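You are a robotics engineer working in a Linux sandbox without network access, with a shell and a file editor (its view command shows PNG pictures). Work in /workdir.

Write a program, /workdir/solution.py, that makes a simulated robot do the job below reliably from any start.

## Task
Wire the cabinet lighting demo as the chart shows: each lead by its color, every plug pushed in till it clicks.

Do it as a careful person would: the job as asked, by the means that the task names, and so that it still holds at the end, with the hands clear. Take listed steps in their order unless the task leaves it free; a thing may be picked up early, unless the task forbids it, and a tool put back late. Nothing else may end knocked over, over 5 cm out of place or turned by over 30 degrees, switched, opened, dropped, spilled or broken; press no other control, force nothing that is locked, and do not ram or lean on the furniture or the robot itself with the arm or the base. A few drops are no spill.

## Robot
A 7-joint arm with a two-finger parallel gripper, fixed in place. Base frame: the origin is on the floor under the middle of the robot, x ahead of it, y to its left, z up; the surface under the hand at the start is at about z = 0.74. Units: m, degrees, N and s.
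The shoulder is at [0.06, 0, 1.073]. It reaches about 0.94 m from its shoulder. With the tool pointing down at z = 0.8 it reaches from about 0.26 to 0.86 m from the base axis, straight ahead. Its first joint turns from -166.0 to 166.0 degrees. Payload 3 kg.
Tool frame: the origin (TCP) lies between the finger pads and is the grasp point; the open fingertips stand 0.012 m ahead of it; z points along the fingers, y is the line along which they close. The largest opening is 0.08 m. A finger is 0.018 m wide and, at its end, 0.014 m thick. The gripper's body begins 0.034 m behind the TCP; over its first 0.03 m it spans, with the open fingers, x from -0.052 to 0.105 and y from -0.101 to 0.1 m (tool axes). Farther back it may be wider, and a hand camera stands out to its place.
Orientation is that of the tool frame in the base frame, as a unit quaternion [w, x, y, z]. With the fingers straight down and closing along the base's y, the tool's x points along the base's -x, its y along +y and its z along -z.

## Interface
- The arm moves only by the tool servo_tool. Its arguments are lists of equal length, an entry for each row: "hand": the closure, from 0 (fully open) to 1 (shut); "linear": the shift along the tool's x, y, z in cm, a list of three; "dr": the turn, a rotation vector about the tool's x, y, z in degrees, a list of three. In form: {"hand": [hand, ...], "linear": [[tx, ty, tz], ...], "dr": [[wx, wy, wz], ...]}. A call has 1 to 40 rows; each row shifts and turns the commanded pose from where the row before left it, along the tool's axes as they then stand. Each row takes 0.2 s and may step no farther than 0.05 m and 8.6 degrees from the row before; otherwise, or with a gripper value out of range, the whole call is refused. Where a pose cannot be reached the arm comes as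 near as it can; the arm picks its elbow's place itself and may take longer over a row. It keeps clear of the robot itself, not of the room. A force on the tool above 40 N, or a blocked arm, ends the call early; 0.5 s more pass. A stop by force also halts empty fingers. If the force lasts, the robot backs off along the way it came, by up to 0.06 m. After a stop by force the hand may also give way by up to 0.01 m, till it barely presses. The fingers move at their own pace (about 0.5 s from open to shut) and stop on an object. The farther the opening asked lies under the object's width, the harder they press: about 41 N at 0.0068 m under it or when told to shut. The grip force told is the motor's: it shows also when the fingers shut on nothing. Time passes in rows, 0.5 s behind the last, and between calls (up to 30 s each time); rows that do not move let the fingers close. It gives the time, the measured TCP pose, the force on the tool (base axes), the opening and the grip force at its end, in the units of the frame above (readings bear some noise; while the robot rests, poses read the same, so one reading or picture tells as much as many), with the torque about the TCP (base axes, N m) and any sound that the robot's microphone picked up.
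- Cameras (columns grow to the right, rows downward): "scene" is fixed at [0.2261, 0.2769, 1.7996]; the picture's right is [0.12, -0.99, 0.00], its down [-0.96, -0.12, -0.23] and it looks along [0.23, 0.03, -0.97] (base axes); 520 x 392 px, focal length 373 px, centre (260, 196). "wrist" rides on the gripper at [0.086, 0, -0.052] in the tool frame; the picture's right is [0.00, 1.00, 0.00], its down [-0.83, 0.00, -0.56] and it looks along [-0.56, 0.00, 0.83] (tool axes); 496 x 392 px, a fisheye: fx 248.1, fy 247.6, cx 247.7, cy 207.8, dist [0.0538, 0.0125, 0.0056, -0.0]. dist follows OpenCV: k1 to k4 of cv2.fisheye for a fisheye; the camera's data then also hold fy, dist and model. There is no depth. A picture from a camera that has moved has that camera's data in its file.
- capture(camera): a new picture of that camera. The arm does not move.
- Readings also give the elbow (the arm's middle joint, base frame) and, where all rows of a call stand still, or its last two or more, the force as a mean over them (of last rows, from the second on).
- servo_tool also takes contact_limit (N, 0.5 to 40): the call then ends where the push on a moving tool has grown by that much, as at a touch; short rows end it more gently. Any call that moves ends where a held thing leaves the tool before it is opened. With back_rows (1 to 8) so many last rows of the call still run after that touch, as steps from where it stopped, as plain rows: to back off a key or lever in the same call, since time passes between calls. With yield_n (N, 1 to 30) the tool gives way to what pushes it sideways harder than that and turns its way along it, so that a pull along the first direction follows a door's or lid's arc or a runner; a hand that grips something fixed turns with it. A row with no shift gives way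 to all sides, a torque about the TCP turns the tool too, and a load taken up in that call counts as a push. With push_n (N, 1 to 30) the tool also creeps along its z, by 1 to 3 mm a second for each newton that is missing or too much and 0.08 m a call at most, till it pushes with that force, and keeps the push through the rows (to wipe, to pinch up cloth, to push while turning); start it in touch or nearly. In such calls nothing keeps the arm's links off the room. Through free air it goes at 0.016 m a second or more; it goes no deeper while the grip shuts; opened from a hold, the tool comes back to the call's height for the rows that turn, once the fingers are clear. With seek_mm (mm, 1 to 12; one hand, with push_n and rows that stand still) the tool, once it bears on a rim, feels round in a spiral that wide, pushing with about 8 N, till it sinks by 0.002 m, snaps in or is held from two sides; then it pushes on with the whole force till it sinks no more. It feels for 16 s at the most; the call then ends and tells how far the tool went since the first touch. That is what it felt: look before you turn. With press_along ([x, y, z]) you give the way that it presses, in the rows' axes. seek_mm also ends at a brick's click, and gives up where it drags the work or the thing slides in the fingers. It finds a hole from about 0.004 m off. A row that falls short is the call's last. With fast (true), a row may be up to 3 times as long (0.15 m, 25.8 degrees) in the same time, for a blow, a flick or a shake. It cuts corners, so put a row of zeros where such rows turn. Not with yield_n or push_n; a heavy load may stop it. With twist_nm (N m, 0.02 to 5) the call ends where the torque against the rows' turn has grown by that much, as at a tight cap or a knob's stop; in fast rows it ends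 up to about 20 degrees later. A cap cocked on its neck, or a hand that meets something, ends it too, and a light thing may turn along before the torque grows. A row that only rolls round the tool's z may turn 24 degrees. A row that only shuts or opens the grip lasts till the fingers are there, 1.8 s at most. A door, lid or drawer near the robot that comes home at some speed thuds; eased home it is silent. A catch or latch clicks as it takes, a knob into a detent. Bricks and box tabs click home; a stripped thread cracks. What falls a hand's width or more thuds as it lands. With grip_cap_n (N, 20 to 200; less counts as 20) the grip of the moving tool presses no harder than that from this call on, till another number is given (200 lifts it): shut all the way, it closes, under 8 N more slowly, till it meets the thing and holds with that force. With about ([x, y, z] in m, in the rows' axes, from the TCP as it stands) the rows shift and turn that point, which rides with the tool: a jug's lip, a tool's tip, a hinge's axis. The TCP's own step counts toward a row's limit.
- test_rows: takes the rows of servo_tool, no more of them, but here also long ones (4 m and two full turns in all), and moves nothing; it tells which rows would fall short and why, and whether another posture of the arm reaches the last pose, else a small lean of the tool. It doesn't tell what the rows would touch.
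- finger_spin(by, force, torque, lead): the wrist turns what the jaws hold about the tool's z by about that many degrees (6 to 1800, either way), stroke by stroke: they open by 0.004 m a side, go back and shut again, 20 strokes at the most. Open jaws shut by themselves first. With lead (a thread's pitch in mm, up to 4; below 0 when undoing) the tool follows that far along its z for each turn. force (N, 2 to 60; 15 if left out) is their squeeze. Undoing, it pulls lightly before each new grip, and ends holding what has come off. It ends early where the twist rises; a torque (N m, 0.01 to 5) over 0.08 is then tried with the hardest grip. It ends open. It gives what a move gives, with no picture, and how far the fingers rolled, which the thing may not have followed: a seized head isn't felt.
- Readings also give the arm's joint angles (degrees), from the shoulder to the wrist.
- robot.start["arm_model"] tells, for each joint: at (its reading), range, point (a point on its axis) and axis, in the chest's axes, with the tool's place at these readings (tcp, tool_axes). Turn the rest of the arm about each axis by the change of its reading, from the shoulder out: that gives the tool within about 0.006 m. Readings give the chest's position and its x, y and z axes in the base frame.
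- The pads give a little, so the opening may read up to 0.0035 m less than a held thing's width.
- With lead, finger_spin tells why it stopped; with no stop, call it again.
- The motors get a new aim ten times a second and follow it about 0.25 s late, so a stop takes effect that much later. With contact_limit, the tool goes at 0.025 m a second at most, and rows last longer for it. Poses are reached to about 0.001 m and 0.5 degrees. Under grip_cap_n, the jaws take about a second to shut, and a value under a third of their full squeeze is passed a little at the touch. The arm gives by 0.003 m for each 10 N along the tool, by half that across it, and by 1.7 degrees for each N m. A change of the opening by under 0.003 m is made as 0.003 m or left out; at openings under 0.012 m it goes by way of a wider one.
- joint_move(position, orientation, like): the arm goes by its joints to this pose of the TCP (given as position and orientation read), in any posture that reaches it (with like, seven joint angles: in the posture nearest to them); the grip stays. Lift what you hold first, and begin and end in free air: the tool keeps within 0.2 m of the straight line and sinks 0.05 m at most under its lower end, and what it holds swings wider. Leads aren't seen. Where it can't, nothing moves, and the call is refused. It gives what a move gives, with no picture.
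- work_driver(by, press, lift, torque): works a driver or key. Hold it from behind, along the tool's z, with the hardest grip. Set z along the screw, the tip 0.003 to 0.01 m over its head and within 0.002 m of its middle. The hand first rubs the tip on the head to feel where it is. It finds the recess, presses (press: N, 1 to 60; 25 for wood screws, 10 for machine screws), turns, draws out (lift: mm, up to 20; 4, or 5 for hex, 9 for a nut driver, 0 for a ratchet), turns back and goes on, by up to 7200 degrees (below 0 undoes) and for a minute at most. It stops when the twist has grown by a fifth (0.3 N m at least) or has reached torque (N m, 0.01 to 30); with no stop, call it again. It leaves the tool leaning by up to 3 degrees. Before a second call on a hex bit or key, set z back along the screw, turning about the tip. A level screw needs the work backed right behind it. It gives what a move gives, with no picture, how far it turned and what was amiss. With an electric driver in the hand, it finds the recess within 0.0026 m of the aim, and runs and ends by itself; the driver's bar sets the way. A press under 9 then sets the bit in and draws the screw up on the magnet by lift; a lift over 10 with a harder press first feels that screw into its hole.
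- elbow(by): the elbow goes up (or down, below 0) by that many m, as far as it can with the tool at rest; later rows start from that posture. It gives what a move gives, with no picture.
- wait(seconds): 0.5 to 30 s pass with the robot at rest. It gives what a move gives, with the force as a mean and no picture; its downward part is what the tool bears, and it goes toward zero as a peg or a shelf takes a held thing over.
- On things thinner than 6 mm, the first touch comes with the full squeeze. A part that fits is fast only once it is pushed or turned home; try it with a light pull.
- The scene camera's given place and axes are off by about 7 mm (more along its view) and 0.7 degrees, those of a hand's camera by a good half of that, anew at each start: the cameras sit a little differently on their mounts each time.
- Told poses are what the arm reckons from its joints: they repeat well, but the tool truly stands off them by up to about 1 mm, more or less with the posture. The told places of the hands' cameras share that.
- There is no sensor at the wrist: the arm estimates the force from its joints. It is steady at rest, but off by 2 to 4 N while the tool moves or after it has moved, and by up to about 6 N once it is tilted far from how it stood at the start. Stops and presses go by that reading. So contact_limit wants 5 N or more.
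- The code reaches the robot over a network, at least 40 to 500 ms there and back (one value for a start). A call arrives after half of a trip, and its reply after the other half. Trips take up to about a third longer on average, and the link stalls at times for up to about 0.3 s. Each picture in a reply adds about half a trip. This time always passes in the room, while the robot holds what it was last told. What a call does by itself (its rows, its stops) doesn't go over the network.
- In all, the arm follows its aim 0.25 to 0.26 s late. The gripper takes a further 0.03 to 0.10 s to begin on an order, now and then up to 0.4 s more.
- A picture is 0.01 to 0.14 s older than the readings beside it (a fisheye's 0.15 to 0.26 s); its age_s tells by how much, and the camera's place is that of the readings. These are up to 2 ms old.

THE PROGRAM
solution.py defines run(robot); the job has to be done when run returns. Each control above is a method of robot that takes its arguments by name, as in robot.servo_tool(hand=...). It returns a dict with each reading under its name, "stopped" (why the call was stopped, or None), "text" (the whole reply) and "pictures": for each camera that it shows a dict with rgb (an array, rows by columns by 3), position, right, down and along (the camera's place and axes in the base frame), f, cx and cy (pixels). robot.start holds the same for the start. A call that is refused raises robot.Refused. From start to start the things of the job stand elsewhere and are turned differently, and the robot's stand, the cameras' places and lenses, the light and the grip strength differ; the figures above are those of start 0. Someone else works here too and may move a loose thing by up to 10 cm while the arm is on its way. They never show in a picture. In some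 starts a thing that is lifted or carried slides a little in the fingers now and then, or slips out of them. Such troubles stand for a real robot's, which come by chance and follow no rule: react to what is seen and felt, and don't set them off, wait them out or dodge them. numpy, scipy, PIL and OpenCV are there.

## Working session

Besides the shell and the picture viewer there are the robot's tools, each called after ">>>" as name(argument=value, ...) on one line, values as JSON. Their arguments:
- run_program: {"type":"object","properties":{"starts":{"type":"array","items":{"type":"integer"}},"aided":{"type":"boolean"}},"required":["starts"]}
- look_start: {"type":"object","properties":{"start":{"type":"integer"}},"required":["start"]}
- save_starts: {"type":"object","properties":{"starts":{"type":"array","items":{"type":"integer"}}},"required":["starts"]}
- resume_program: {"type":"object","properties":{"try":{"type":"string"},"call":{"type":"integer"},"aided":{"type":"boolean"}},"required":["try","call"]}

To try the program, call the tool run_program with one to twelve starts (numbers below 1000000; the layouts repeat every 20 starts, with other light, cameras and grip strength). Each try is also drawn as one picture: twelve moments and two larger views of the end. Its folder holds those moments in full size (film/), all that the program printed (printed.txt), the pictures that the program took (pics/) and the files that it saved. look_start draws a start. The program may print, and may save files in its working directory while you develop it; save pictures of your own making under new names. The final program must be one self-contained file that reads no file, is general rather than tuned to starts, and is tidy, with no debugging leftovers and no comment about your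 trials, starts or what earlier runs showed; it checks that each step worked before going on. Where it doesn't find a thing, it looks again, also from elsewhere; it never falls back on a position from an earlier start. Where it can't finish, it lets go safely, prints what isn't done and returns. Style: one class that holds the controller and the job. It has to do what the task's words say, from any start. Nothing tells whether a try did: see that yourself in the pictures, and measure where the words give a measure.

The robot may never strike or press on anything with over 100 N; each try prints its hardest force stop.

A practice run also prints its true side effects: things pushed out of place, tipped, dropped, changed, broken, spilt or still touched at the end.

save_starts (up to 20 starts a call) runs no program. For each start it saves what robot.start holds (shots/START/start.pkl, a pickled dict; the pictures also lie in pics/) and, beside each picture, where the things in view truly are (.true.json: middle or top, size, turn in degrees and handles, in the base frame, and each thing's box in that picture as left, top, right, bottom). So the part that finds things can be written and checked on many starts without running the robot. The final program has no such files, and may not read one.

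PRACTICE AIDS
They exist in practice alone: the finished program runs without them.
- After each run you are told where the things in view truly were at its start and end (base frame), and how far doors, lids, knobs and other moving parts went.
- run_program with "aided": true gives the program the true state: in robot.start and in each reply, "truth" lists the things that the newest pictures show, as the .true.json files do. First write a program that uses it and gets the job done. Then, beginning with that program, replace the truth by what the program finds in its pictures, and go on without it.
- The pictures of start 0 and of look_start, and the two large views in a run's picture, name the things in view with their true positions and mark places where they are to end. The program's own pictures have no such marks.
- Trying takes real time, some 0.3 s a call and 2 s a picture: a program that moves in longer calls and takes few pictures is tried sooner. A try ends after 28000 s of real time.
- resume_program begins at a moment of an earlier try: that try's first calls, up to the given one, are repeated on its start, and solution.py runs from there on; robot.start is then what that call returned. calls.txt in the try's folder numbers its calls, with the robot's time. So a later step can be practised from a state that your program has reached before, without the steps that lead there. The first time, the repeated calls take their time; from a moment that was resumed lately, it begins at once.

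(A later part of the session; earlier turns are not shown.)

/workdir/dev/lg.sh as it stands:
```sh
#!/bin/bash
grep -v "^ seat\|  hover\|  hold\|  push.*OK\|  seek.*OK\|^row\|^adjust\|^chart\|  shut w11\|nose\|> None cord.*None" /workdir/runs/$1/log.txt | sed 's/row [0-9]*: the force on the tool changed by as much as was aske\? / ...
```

>>> run_program(starts=[1000,1003,1004,1005,1007,1008,1010,1012,1015,1016,1017,1018])

```text
start 1000: the program ran to its end; ended at 931 s after 627 calls; force stops 0; side effects: none; picture: runs/037_start1000/film.png
truly, at the start (base frame, m): purple lead middle [0.275, 0.32, 0.743]; purple plug middle [0.36, 0.399, 0.746], turned -67.0 degrees; purple plug middle [0.391, 0.326, 0.746], turned -67.0 degrees; yellow lead middle [0.167, 0.48, 0.743]; yellow plug middle [0.26, 0.55, 0.746], turned -74.0 degrees; yellow plug middle [0.283, 0.473, 0.746], turned -74.0 degrees; orange lead middle [0.433, 0.244, 0.743]; orange plug middle [0.489, 0.346, 0.746], turned -49.0 degrees; orange plug middle [0.541, 0.286, 0.746], turned -49.0 degrees; red lead middle [0.728, -0.13, 0.743]; red plug middle [0.748, -0.015, 0.746], turned -30.0 degrees; red plug middle [0.817, -0.055, 0.746], turned -30.0 degrees; green lead middle [0.531, 0.141, 0.743]; green plug middle [0.558, 0.255, 0.746], turned -33.0 degrees; green plug middle [0.625, 0.211, 0.746], turned -33.0 degrees; blue lead middle [0.533, 0.052, 0.744]
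truly, at the end (base frame, m): purple lead middle [0.375, 0.407, 0.755]; purple plug middle [0.358, 0.556, 0.77], turned -45.0 degrees; purple plug middle [0.524, 0.389, 0.77], turned -45.0 degrees; yellow lead middle [0.38, 0.381, 0.756]; yellow plug middle [0.425, 0.488, 0.77], turned -45.0 degrees; yellow plug middle [0.49, 0.423, 0.77], turned -45.0 degrees; orange lead middle [0.511, 0.249, 0.756]; orange plug middle [0.557, 0.356, 0.771], turned -45.0 degrees; orange plug middle [0.622, 0.291, 0.77], turned -45.0 degrees; red lead middle [0.675, 0.109, 0.758]; red plug middle [0.653, 0.26, 0.77], turned -45.0 degrees; red plug middle [0.827, 0.085, 0.77], turned -46.0 degrees; green lead middle [0.715, 0.074, 0.758]; green plug middle [0.684, 0.229, 0.77], turned -45.0 degrees; green plug middle [0.867, 0.046, 0.771], turned -45.0 degrees; blue lead middle [0.682, 0.081, 0.752]
All twelve plugs clicked in as the chart shows and are still home.

start 1003: the program ran to its end; ended at 1093 s after 717 calls; force stops 0; side effects: none; picture: runs/037_start1003/film.png
truly, at the start (base frame, m): purple lead middle [0.343, 0.452, 0.743]; purple plug middle [0.386, 0.561, 0.746], turned -41.0 degrees; purple plug middle [0.446, 0.508, 0.746], turned -41.0 degrees; yellow lead middle [0.271, 0.538, 0.743]; yellow plug middle [0.281, 0.655, 0.746], turned -25.0 degrees; yellow plug middle [0.354, 0.621, 0.746], turned -25.0 degrees; orange lead middle [0.422, 0.39, 0.743]; orange plug middle [0.503, 0.473, 0.746], turned -64.0 degrees; orange plug middle [0.538, 0.401, 0.746], turned -64.0 degrees; red lead middle [0.695, 0.034, 0.743]; red plug middle [0.753, 0.135, 0.746], turned -50.0 degrees; red plug middle [0.804, 0.074, 0.746], turned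 -50.0 degrees; green lead middle [0.539, 0.276, 0.743]; green plug middle [0.584, 0.383, 0.746], turned -43.0 degrees; green plug middle [0.643, 0.329, 0.746], turned -43.0 degrees; blue lead middle [0.523, 0.123, 0.74]
truly, at the end (base frame, m): purple lead middle [0.411, 0.512, 0.755]; purple plug middle [0.393, 0.661, 0.77], turned -44.0 degrees; purple plug middle [0.559, 0.495, 0.77], turned -45.0 degrees; yellow lead middle [0.415, 0.487, 0.755]; yellow plug middle [0.46, 0.594, 0.77], turned -45.0 degrees; yellow plug middle [0.526, 0.529, 0.77], turned -45.0 degrees; orange lead middle [0.55, 0.352, 0.755]; orange plug middle [0.592, 0.462, 0.77], turned -45.0 degrees; orange plug middle [0.657, 0.397, 0.77], turned -45.0 degrees; red lead middle [0.712, 0.214, 0.759]; red plug middle [0.689, 0.366, 0.77], turned -44.0 degrees; red plug middle [0.863, 0.191, 0.77], turned -45.0 degrees; green lead middle [0.752, 0.183, 0.754]; green plug middle [0.719, 0.335, 0.77], turned -47.0 degrees; green plug middle [0.902, 0.153, 0.77], turned -46.0 degrees; blue lead middle [0.712, 0.191, 0.754]
All twelve plugs clicked in as the chart shows and are still home.

start 1004: the program ran to its end; ended at 1116 s after 609 calls; force stops 0; side effects: none; picture: runs/037_start1004/film.png
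truly, at the start (base frame, m): purple lead middle [0.352, 0.385, 0.743]; purple plug middle [0.398, 0.49, 0.746], turned -42.0 degrees; purple plug middle [0.459, 0.438, 0.746], turned -45.0 degrees; yellow lead middle [0.243, 0.357, 0.741]; yellow plug middle [0.252, 0.474, 0.746], turned -23.0 degrees; yellow plug middle [0.33, 0.435, 0.748], turned -29.0 degrees; orange lead middle [0.429, 0.256, 0.744]; orange plug middle [0.51, 0.343, 0.746], turned -63.0 degrees; orange plug middle [0.544, 0.269, 0.746], turned -62.0 degrees; red lead middle [0.73, -0.076, 0.743]; red plug middle [0.785, 0.026, 0.746], turned -48.0 degrees; red plug middle [0.838, -0.033, 0.746], turned -48.0 degrees; green lead middle [0.517, 0.236, 0.743]; green plug middle [0.599, 0.318, 0.746], turned -65.0 degrees; green plug middle [0.633, 0.245, 0.746], turned -65.0 degrees; blue lead middle [0.566, 0.072, 0.743]
truly, at the end (base frame, m): purple lead middle [0.411, 0.441, 0.757]; purple plug middle [0.393, 0.591, 0.77], turned -45.0 degrees; purple plug middle [0.559, 0.425, 0.77], turned -45.0 degrees; yellow lead middle [0.418, 0.415, 0.751]; yellow plug middle [0.46, 0.524, 0.769], turned -45.0 degrees; yellow plug middle [0.526, 0.458, 0.77], turned -45.0 degrees; orange lead middle [0.55, 0.281, 0.755]; orange plug middle [0.592, 0.392, 0.77], turned -45.0 degrees; orange plug middle [0.657, 0.326, 0.77], turned -45.0 degrees; red lead middle [0.712, 0.144, 0.757]; red plug middle [0.689, 0.295, 0.77], turned -44.0 degrees; red plug middle [0.863, 0.121, 0.77], turned -45.0 degrees; green lead middle [0.745, 0.113, 0.755]; green plug middle [0.72, 0.264, 0.77], turned -43.0 degrees; green plug middle [0.901, 0.082, 0.77], turned -49.0 degrees; blue lead middle [0.716, 0.117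, 0.754]
All twelve plugs clicked in as the chart shows and are still home.

start 1005: the program ran to its end; ended at 861 s after 560 calls; force stops 0; side effects: none; picture: runs/037_start1005/film.png
truly, at the start (base frame, m): purple lead middle [0.361, 0.356, 0.743]; purple plug middle [0.368, 0.472, 0.746], turned -23.0 degrees; purple plug middle [0.441, 0.44, 0.746], turned -23.0 degrees; yellow lead middle [0.256, 0.508, 0.743]; yellow plug middle [0.308, 0.613, 0.746], turned -46.0 degrees; yellow plug middle [0.363, 0.555, 0.746], turned -46.0 degrees; orange lead middle [0.472, 0.259, 0.743]; orange plug middle [0.523, 0.358, 0.746], turned -42.0 degrees; orange plug middle [0.583, 0.305, 0.746], turned -42.0 degrees; red lead middle [0.644, 0.027, 0.743]; red plug middle [0.708, 0.123, 0.746], turned -57.0 degrees; red plug middle [0.757, 0.058, 0.746], turned -54.0 degrees; green lead middle [0.482, 0.147, 0.742]; green plug middle [0.534, 0.25, 0.746], turned -45.0 degrees; green plug middle [0.59, 0.193, 0.746], turned -47.0 degrees; blue lead middle [0.556, 0.072, 0.743]
truly, at the end (base frame, m): purple lead middle [0.411, 0.443, 0.754]; purple plug middle [0.393, 0.591, 0.77], turned -45.0 degrees; purple plug middle [0.559, 0.425, 0.77], turned -45.0 degrees; yellow lead middle [0.415, 0.417, 0.755]; yellow plug middle [0.46, 0.524, 0.77], turned -45.0 degrees; yellow plug middle [0.526, 0.458, 0.77], turned -45.0 degrees; orange lead middle [0.54, 0.293, 0.756]; orange plug middle [0.592, 0.391, 0.77], turned -45.0 degrees; orange plug middle [0.657, 0.326, 0.77], turned -45.0 degrees; red lead middle [0.71, 0.147, 0.76]; red plug middle [0.689, 0.295, 0.77], turned -45.0 degrees; red plug middle [0.863, 0.12, 0.77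], turned -45.0 degrees; green lead middle [0.748, 0.112, 0.754]; green plug middle [0.72, 0.264, 0.77], turned -44.0 degrees; green plug middle [0.902, 0.082, 0.77], turned -46.0 degrees; blue lead middle [0.712, 0.12, 0.754]
All twelve plugs clicked in as the chart shows and are still home.

start 1007: the program ran to its end; ended at 873 s after 605 calls; force stops 0; side effects: none; picture: runs/037_start1007/film.png
truly, at the start (base frame, m): purple lead middle [0.313, 0.391, 0.743]; purple plug middle [0.359, 0.51, 0.746], turned -31.0 degrees; purple plug middle [0.413, 0.434, 0.746], turned -42.0 degrees; yellow lead middle [0.234, 0.597, 0.743]; yellow plug middle [0.322, 0.674, 0.746], turned -69.0 degrees; yellow plug middle [0.351, 0.599, 0.746], turned -69.0 degrees; orange lead middle [0.398, 0.339, 0.743]; orange plug middle [0.463, 0.431, 0.746], turned -52.0 degrees; orange plug middle [0.512, 0.372, 0.746], turned -57.0 degrees; red lead middle [0.787, 0.026, 0.743]; red plug middle [0.774, 0.142, 0.746], turned -14.0 degrees; red plug middle [0.852, 0.122, 0.746], turned -14.0 degrees; green lead middle [0.514, 0.32, 0.743]; green plug middle [0.593, 0.411, 0.746], turned -65.0 degrees; green plug middle [0.626, 0.338, 0.746], turned -65.0 degrees; blue lead middle [0.607, 0.068, 0.742]
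truly, at the end (base frame, m): purple lead middle [0.411, 0.513, 0.755]; purple plug middle [0.393, 0.662, 0.77], turned -45.0 degrees; purple plug middle [0.559, 0.496, 0.77], turned -45.0 degrees; yellow lead middle [0.415, 0.487, 0.755]; yellow plug middle [0.46, 0.594, 0.77], turned -45.0 degrees; yellow plug middle [0.526, 0.529, 0.77], turned -45.0 degrees; orange lead middle [0.608, 0.335, 0.761]; orange plug middle [0.592, 0.462, 0.77], turned -45.0 degrees; orange plug middle [0.657, 0.397, 0.769], turned -44.0 degrees; red lead middle [0.714, 0.214, 0.756]; red plug middle [0.689, 0.366, 0.77], turned -45.0 degrees; red plug middle [0.863, 0.191, 0.771], turned -45.0 degrees; green lead middle [0.742, 0.203, 0.76]; green plug middle [0.72, 0.335, 0.77], turned -45.0 degrees; green plug middle [0.902, 0.152, 0.769], turned -45.0 degrees; blue lead middle [0.713, 0.191, 0.752]
All twelve plugs clicked in as the chart shows and are still home.

start 1008: the program ran to its end; ended at 730 s after 498 calls; force stops 0; side effects: none; picture: runs/037_start1008/film.png
truly, at the start (base frame, m): purple lead middle [0.344, 0.359, 0.743]; purple plug middle [0.376, 0.471, 0.746], turned -36.0 degrees; purple plug middle [0.44, 0.424, 0.746], turned -36.0 degrees; yellow lead middle [0.273, 0.477, 0.743]; yellow plug middle [0.29, 0.593, 0.746], turned -29.0 degrees; yellow plug middle [0.36, 0.554, 0.746], turned -29.0 degrees; orange lead middle [0.437, 0.31, 0.743]; orange plug middle [0.512, 0.399, 0.746], turned -60.0 degrees; orange plug middle [0.552, 0.329, 0.746], turned -60.0 degrees; red lead middle [0.811, -0.033, 0.743]; red plug middle [0.858, 0.074, 0.746], turned -44.0 degrees; red plug middle [0.916, 0.019, 0.746], turned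 -44.0 degrees; green lead middle [0.54, 0.129, 0.743]; green plug middle [0.559, 0.244, 0.746], turned -29.0 degrees; green plug middle [0.629, 0.205, 0.746], turned -29.0 degrees; blue lead middle [0.66, 0.027, 0.743]
truly, at the end (base frame, m): purple lead middle [0.41, 0.443, 0.754]; purple plug middle [0.393, 0.591, 0.77], turned -45.0 degrees; purple plug middle [0.559, 0.425, 0.77], turned -45.0 degrees; yellow lead middle [0.415, 0.416, 0.755]; yellow plug middle [0.46, 0.524, 0.77], turned -45.0 degrees; yellow plug middle [0.526, 0.458, 0.77], turned -45.0 degrees; orange lead middle [0.551, 0.281, 0.755]; orange plug middle [0.592, 0.391, 0.77], turned -45.0 degrees; orange plug middle [0.657, 0.326, 0.77], turned -45.0 degrees; red lead middle [0.712, 0.144, 0.759]; red plug middle [0.689, 0.295, 0.77], turned -45.0 degrees; red plug middle [0.863, 0.121, 0.77], turned -45.0 degrees; green lead middle [0.748, 0.111, 0.757]; green plug middle [0.72, 0.264, 0.77], turned -45.0 degrees; green plug middle [0.902, 0.082, 0.769], turned -45.0 degrees; blue lead middle [0.714, 0.119, 0.753]
All twelve plugs clicked in as the chart shows and are still home.

start 1010: the program ran to its end; ended at 896 s after 599 calls; force stops 0; side effects: none; picture: runs/037_start1010/film.png
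truly, at the start (base frame, m): purple lead middle [0.336, 0.35, 0.743]; purple plug middle [0.383, 0.457, 0.746], turned -44.0 degrees; purple plug middle [0.44, 0.402, 0.746], turned -44.0 degrees; yellow lead middle [0.272, 0.508, 0.743]; yellow plug middle [0.338, 0.604, 0.746], turned -55.0 degrees; yellow plug middle [0.384, 0.538, 0.746], turned -55.0 degrees; orange lead middle [0.425, 0.26, 0.743]; orange plug middle [0.478, 0.364, 0.746], turned -47.0 degrees; orange plug middle [0.532, 0.305, 0.746], turned -47.0 degrees; red lead middle [0.667, -0.001, 0.743]; red plug middle [0.766, 0.06, 0.746], turned -78.0 degrees; red plug middle [0.783, -0.018, 0.746], turned -78.0 degrees; green lead middle [0.542, 0.121, 0.744]; green plug middle [0.562, 0.236, 0.746], turned -30.0 degrees; green plug middle [0.631, 0.196, 0.746], turned -32.0 degrees; blue lead middle [0.578, 0.144, 0.743]
truly, at the end (base frame, m): purple lead middle [0.412, 0.442, 0.754]; purple plug middle [0.393, 0.591, 0.769], turned -45.0 degrees; purple plug middle [0.559, 0.425, 0.77], turned -45.0 degrees; yellow lead middle [0.414, 0.418, 0.754]; yellow plug middle [0.46, 0.524, 0.77], turned -45.0 degrees; yellow plug middle [0.526, 0.458, 0.77], turned -45.0 degrees; orange lead middle [0.55, 0.281, 0.756]; orange plug middle [0.592, 0.391, 0.771], turned -45.0 degrees; orange plug middle [0.657, 0.326, 0.77], turned -45.0 degrees; red lead middle [0.709, 0.148, 0.76]; red plug middle [0.688, 0.295, 0.77], turned -46.0 degrees; red plug middle [0.863, 0.121, 0.771], turned -45.0 degrees; green lead middle [0.749, 0.111, 0.753]; green plug middle [0.72, 0.264, 0.77], turned -44.0 degrees; green plug middle [0.902, 0.082, 0.77], turned -46.0 degrees; blue lead middle [0.711, 0.122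, 0.754]
All twelve plugs clicked in as the chart shows and are still home.

start 1012: the program ran to its end; ended at 970 s after 603 calls; force stops 0; side effects: none; picture: runs/037_start1012/film.png
truly, at the start (base frame, m): purple lead middle [0.308, 0.342, 0.743]; purple plug middle [0.389, 0.425, 0.746], turned -64.0 degrees; purple plug middle [0.425, 0.353, 0.746], turned -64.0 degrees; yellow lead middle [0.252, 0.475, 0.743]; yellow plug middle [0.325, 0.565, 0.746], turned -59.0 degrees; yellow plug middle [0.366, 0.497, 0.746], turned -59.0 degrees; orange lead middle [0.407, 0.364, 0.743]; orange plug middle [0.452, 0.472, 0.746], turned -43.0 degrees; orange plug middle [0.51, 0.418, 0.746], turned -43.0 degrees; red lead middle [0.777, -0.1, 0.743]; red plug middle [0.776, 0.017, 0.746], turned -20.0 degrees; red plug middle [0.852, -0.01, 0.746], turned -20.0 degrees; green lead middle [0.494, 0.132, 0.742]; green plug middle [0.539, 0.24, 0.746], turned -43.0 degrees; green plug middle [0.598, 0.185, 0.746], turned -43.0 degrees; blue lead middle [0.704, 0.081, 0.743]
truly, at the end (base frame, m): purple lead middle [0.411, 0.442, 0.755]; purple plug middle [0.393, 0.591, 0.77], turned -44.0 degrees; purple plug middle [0.559, 0.425, 0.77], turned -45.0 degrees; yellow lead middle [0.415, 0.416, 0.755]; yellow plug middle [0.46, 0.524, 0.77], turned -45.0 degrees; yellow plug middle [0.526, 0.458, 0.77], turned -45.0 degrees; orange lead middle [0.545, 0.287, 0.755]; orange plug middle [0.592, 0.392, 0.77], turned -46.0 degrees; orange plug middle [0.657, 0.327, 0.77], turned -45.0 degrees; red lead middle [0.712, 0.144, 0.758]; red plug middle [0.689, 0.295, 0.77], turned -45.0 degrees; red plug middle [0.863, 0.121, 0.77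], turned -45.0 degrees; green lead middle [0.748, 0.111, 0.758]; green plug middle [0.72, 0.264, 0.77], turned -45.0 degrees; green plug middle [0.902, 0.082, 0.77], turned -45.0 degrees; blue lead middle [0.718, 0.115, 0.753]
All twelve plugs clicked in as the chart shows and are still home.

start 1015: the program ran to its end; ended at 1004 s after 623 calls; force stops 0; side effects: none; picture: runs/037_start1015/film.png
truly, at the start (base frame, m): purple lead middle [0.364, 0.384, 0.743]; purple plug middle [0.363, 0.501, 0.746], turned -20.0 degrees; purple plug middle [0.439, 0.474, 0.746], turned -20.0 degrees; yellow lead middle [0.238, 0.478, 0.743]; yellow plug middle [0.282, 0.586, 0.746], turned -42.0 degrees; yellow plug middle [0.341, 0.532, 0.746], turned -42.0 degrees; orange lead middle [0.485, 0.334, 0.743]; orange plug middle [0.53, 0.441, 0.746], turned -43.0 degrees; orange plug middle [0.589, 0.387, 0.746], turned -43.0 degrees; red lead middle [0.731, 0.036, 0.743]; red plug middle [0.821, 0.109, 0.746], turned -71.0 degrees; red plug middle [0.847, 0.033, 0.746], turned -71.0 degrees; green lead middle [0.467, 0.228, 0.743]; green plug middle [0.474, 0.344, 0.746], turned -23.0 degrees; green plug middle [0.548, 0.313, 0.746], turned -24.0 degrees; blue lead middle [0.555, 0.14, 0.742]
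truly, at the end (base frame, m): purple lead middle [0.409, 0.514, 0.755]; purple plug middle [0.393, 0.661, 0.77], turned -44.0 degrees; purple plug middle [0.559, 0.496, 0.77], turned -46.0 degrees; yellow lead middle [0.415, 0.487, 0.754]; yellow plug middle [0.46, 0.594, 0.77], turned -45.0 degrees; yellow plug middle [0.526, 0.529, 0.77], turned -45.0 degrees; orange lead middle [0.551, 0.352, 0.755]; orange plug middle [0.592, 0.462, 0.77], turned -45.0 degrees; orange plug middle [0.657, 0.397, 0.77], turned -45.0 degrees; red lead middle [0.713, 0.214, 0.758]; red plug middle [0.689, 0.366, 0.77], turned -45.0 degrees; red plug middle [0.863, 0.191, 0.77], turned -45.0 degrees; green lead middle [0.749, 0.182, 0.758]; green plug middle [0.72, 0.335, 0.77], turned -45.0 degrees; green plug middle [0.902, 0.152, 0.77], turned -44.0 degrees; blue lead middle [0.715, 0.189, 0.753]
All twelve plugs clicked in as the chart shows and are still home.

start 1016: the program ran to its end; ended at 1855 s after 1284 calls; force stops 0; side effects: none; picture: runs/037_start1016/film.png
truly, at the start (base frame, m): purple lead middle [0.365, 0.255, 0.743]; purple plug middle [0.419, 0.357, 0.746], turned -52.0 degrees; purple plug middle [0.474, 0.3, 0.746], turned -50.0 degrees; yellow lead middle [0.273, 0.485, 0.743]; yellow plug middle [0.288, 0.601, 0.746], turned -27.0 degrees; yellow plug middle [0.359, 0.564, 0.746], turned -27.0 degrees; orange lead middle [0.416, 0.283, 0.743]; orange plug middle [0.499, 0.365, 0.746], turned -66.0 degrees; orange plug middle [0.531, 0.29, 0.746], turned -62.0 degrees; red lead middle [0.808, -0.045, 0.743]; red plug middle [0.799, 0.071, 0.746], turned -16.0 degrees; red plug middle [0.876, 0.05, 0.746], turned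 -16.0 degrees; green lead middle [0.555, 0.231, 0.743]; green plug middle [0.622, 0.326, 0.746], turned -56.0 degrees; green plug middle [0.668, 0.26, 0.746], turned -56.0 degrees; blue lead middle [0.618, 0.066, 0.743]
truly, at the end (base frame, m): purple lead middle [0.41, 0.443, 0.753]; purple plug middle [0.393, 0.591, 0.77], turned -45.0 degrees; purple plug middle [0.559, 0.425, 0.769], turned -47.0 degrees; yellow lead middle [0.415, 0.416, 0.755]; yellow plug middle [0.46, 0.524, 0.77], turned -45.0 degrees; yellow plug middle [0.526, 0.458, 0.77], turned -45.0 degrees; orange lead middle [0.547, 0.284, 0.755]; orange plug middle [0.592, 0.392, 0.77], turned -45.0 degrees; orange plug middle [0.657, 0.326, 0.77], turned -45.0 degrees; red lead middle [0.716, 0.139, 0.753]; red plug middle [0.689, 0.295, 0.77], turned -45.0 degrees; red plug middle [0.83, 0.142, 0.747], turned -13.0 degrees; green lead middle [0.745, 0.117, 0.754]; green plug middle [0.72, 0.264, 0.77], turned -45.0 degrees; green plug middle [0.902, 0.082, 0.77], turned -44.0 degrees; blue lead middle [0.725, 0.111, 0.753]
Stopped: it took too many tries. Not done: lights SHELF.

start 1017: the program ran to its end; ended at 1039 s after 618 calls; force stops 0; side effects: none; picture: runs/037_start1017/film.png
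truly, at the start (base frame, m): purple lead middle [0.274, 0.485, 0.744]; purple plug middle [0.357, 0.568, 0.746], turned -68.0 degrees; purple plug middle [0.387, 0.494, 0.746], turned -68.0 degrees; yellow lead middle [0.185, 0.422, 0.742]; yellow plug middle [0.231, 0.529, 0.746], turned -43.0 degrees; yellow plug middle [0.289, 0.474, 0.746], turned -43.0 degrees; orange lead middle [0.376, 0.305, 0.744]; orange plug middle [0.424, 0.412, 0.746], turned -48.0 degrees; orange plug middle [0.481, 0.354, 0.746], turned -46.0 degrees; red lead middle [0.585, 0.082, 0.744]; red plug middle [0.69, 0.134, 0.746], turned -84.0 degrees; red plug middle [0.699, 0.054, 0.746], turned -83.0 degrees; green lead middle [0.412, 0.326, 0.743]; green plug middle [0.486, 0.419, 0.746], turned -59.0 degrees; green plug middle [0.522, 0.348, 0.746], turned -54.0 degrees; blue lead middle [0.546, 0.082, 0.742]
truly, at the end (base frame, m): purple lead middle [0.342, 0.512, 0.755]; purple plug middle [0.322, 0.662, 0.77], turned -45.0 degrees; purple plug middle [0.488, 0.495, 0.77], turned -44.0 degrees; yellow lead middle [0.342, 0.49, 0.755]; yellow plug middle [0.389, 0.595, 0.77], turned -45.0 degrees; yellow plug middle [0.455, 0.529, 0.77], turned -45.0 degrees; orange lead middle [0.473, 0.359, 0.755]; orange plug middle [0.522, 0.462, 0.77], turned -45.0 degrees; orange plug middle [0.587, 0.397, 0.77], turned -45.0 degrees; red lead middle [0.64, 0.217, 0.758]; red plug middle [0.618, 0.366, 0.77], turned -45.0 degrees; red plug middle [0.792, 0.191, 0.77], turned -45.0 degrees; green lead middle [0.678, 0.181, 0.758]; green plug middle [0.649, 0.335, 0.77], turned -45.0 degrees; green plug middle [0.831, 0.153, 0.77], turned -45.0 degrees; blue lead middle [0.639, 0.193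, 0.752]
All twelve plugs clicked in as the chart shows and are still home.

start 1018: the program ran to its end; ended at 952 s after 525 calls; force stops 0; side effects: none; picture: runs/037_start1018/film.png
truly, at the start (base frame, m): purple lead middle [0.365, 0.363, 0.743]; purple plug middle [0.387, 0.478, 0.746], turned -31.0 degrees; purple plug middle [0.456, 0.437, 0.746], turned -31.0 degrees; yellow lead middle [0.189, 0.481, 0.743]; yellow plug middle [0.282, 0.552, 0.746], turned -73.0 degrees; yellow plug middle [0.305, 0.475, 0.746], turned -73.0 degrees; orange lead middle [0.443, 0.287, 0.743]; orange plug middle [0.511, 0.383, 0.746], turned -55.0 degrees; orange plug middle [0.555, 0.315, 0.746], turned -52.0 degrees; red lead middle [0.702, -0.095, 0.742]; red plug middle [0.757, 0.008, 0.746], turned -48.0 degrees; red plug middle [0.811, -0.052, 0.746], turned -48.0 degrees; green lead middle [0.431, 0.184, 0.742]; green plug middle [0.487, 0.287, 0.746], turned -52.0 degrees; green plug middle [0.541, 0.224, 0.746], turned -48.0 degrees; blue lead middle [0.658, 0.052, 0.743]
truly, at the end (base frame, m): purple lead middle [0.411, 0.443, 0.754]; purple plug middle [0.393, 0.591, 0.77], turned -45.0 degrees; purple plug middle [0.559, 0.425, 0.77], turned -45.0 degrees; yellow lead middle [0.415, 0.416, 0.756]; yellow plug middle [0.46, 0.524, 0.77], turned -45.0 degrees; yellow plug middle [0.526, 0.458, 0.77], turned -45.0 degrees; orange lead middle [0.547, 0.284, 0.755]; orange plug middle [0.592, 0.391, 0.77], turned -45.0 degrees; orange plug middle [0.657, 0.326, 0.77], turned -45.0 degrees; red lead middle [0.712, 0.144, 0.757]; red plug middle [0.689, 0.295, 0.77], turned -45.0 degrees; red plug middle [0.863, 0.121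, 0.77], turned -45.0 degrees; green lead middle [0.749, 0.111, 0.758]; green plug middle [0.72, 0.264, 0.77], turned -44.0 degrees; green plug middle [0.902, 0.082, 0.77], turned -45.0 degrees; blue lead middle [0.714, 0.119, 0.752]
All twelve plugs clicked in as the chart shows and are still home.
```

```bash
cd /workdir; grep -c DROP runs/037*/log.txt | tr '\n' ' ' | sed 's/runs.037_start//g; s/.log.txt//g'; echo; dev/lg.sh 037_start1016 | awk '/DROP/{n++} n>=1' | cut -c1-100 | head -60; grep "^RED" runs/037_start1016/log.txt | sed -n '1,12p;$p'
```

```text
1000:4 1003:4 1004:4 1005:4 1007:4 1008:1 1010:4 1012:4 1015:4 1016:4 1017:4 1018:2 
DROP at 1.0 [ 0.735 -0.055 0.059]
*** dropped on purpose.
 take (0.734 -0.048 b9) v31 -> 10 cord 37 {} clut 1
 take (0.642 -0.099 b8) v35 -> 6 cord 40 {} clut 0
 take (0.498 -0.053 b-11) v39 -> None cord 26 {'red': 20} clut 155
 tow snag 0.000 ('2.2 op16', ([ 0.488, -0.102, 0.013]), ([-0.007, -0.06 , 0.003]), ([ 0.489, -0.112,
 TOW
 shut w2.2 h13.4
 take (0.489 -0.111 b-7) v41 -> None cord 31 {} clut 0
 aside 0.602
 take (0.423 -0.039 b18) v44 -> 7 cord 29 {} clut 0
 take (0.626 -0.097 b-22) v48 -> 11 cord 40 {} clut 0
DROP at 1.0 [ 0.789 -0.054 0.058]
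*** dropped on purpose.
 take (0.753 -0.032 b-36) v52 -> 11 cord 39 {} None
 tow snag 0.000 ('49.4 op16', ([ 0.703, -0.097, 0.013]), ([ 0.001, -0.105, 0.003]), ([ 0.727, -0.123
 TOW
 shut w2.8 h13.3
 STOP t507 w 0.0029 F [5.6, 2.8, 1.1] [ 0.704 -0.105 0.018]
 take (0.751 -0.038 b-33) v54 -> 11 cord 37 {} None
 tow snag 0.000 ('48.2 op16', ([ 0.707, -0.097, 0.013]), ([ 0.002, -0.09 , 0.003]), ([ 0.729, -0.116
 TOW
 shut w2.9 h12.3
 STOP t533 w 0.0029 F [5.0, 2.3, 0.8] [ 0.707 -0.102 0.018]
 take (0.749 -0.041 b-34) v56 -> 11 cord 38 {} None
 tow snag 0.000 ('48.6 op16', ([ 0.704, -0.1 , 0.013]), ([ 0.001, -0.105, 0.003]), ([ 0.724, -0.133,
 TOW
 shut w2.9 h12.7
 STOP t559 w 0.0029 F [4.0, 2.0, 1.1] [ 0.704 -0.105 0.018]
 take (0.747 -0.045 b-36) v58 -> 11 cord 40 {} None
 take (0.747 -0.045 b-36) v58 -> None cord 40 {} clut 149
 tow snag 0.000 ('51.0 op16', ([ 0.707, -0.098, 0.013]), ([ 0. , -0.09 , 0.003]), ([ 0.725, -0.124, 
 aside 0.747
 HEARD t585 pop
DROP at 0.4 [ 0.743 -0.078 0.058]
*** dropped on purpose.
 HEARD t622 thud
scan (0, -0.13) v69 {'r': [[0.62, -0.06]], 'o': [[0.38, -0.13], [0.31, -0.1]], 'y': [[0.06, -0.06], 
under {'o': 'p'}
 take (0.616 -0.062 b72) v70 -> 10 cord 30 {} None
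 tow snag 0.000 ('39.5 op16', ([ 0.66 , -0.083, 0.013]), ([ 0.017, -0.042, 0.003]), ([ 0.642, -0.089
 rake 12.7 [ 0.642 -0.05 0.018] [-0.013 -0.082 0. ]
 RAKE
 shut w0.0 h151.0
 shut w0.0 h18.4
 take (0.593 -0.110 b42) v72 -> 10 cord 40 {'green': 112} clut 15
 tow snag 0.112 ('26.1 op16', ([ 0.614, -0.136, 0.013]), ([ 0.024, -0.038, 0.003]), ([ 0.618, -0.147
 TOW
 shut w4.8 h13.3
 take (0.620 -0.142 b29) v73 -> 10 cord 40 {'green': 64} clut 1
 tow snag 0.064 ('10.5 op16', ([ 0.592, -0.221, 0.013]), ([-0.113, -0.04 , 0.003]), ([ 0.56 , -0.192
 TOW
 shut w2.2 h12.9
 take (0.543 -0.174 b-27) v74 -> 10 cord 40 {} clut 46
 tow snag 0.000 ('2.1 op16', ([ 0.523, -0.211, 0.013]), ([-0.026, -0.037, 0.003]), ([ 0.519, -0.212,
DROP at 0.8 [ 0.696 -0.075 0.058]
*** dropped on purpose.
 take (0.333 -0.161 b-4) v76 -> 3 cord 39 {} clut 2
 take (0.225 -0.144 b31) v80 -> 0 cord 40 {} clut 0
 take (0.305 -0.097 b-22) v84 -> 4 cord 40 {} clut 4
RED t161 v24 (0.724 -0.093 b31 f0.85 s1.00) (0.794 -0.054 b30 f0.90 s1.00)
RED t194 v26 (0.644 -0.100 b6 f0.90 s1.00) (0.791 -0.054 b-1 f0.91 s1.00)
RED t238 v31 (0.644 -0.099 b8 f0.90 s1.00) (0.734 -0.048 b9 f0.89 s1.00)
RED t282 v35 (0.642 -0.099 b8 f0.76 s1.00)
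RED t641 v70 (0.616 -0.062 b72 f0.56 s0.98)
RED t672 v72 (0.593 -0.110 b42 f0.59 s0.93)
RED t695 v73 (0.620 -0.142 b29 f0.55 s1.00)
RED t723 v74 (0.543 -0.174 b-27 f0.96 s0.83)
RED t1233 v114 (0.698 -0.020 b40 f0.45 s0.58)
RED t1248 v118 (0.696 -0.021 b-147 f0.91 s0.88)
RED t1260 v121 (0.697 -0.021 b-148 f0.88 s0.88)
RED t1272 v124 (0.697 -0.021 b-148 f0.89 s0.88)
RED t1844 v268 (0.697 -0.021 b-148 f0.89 s0.88)
```

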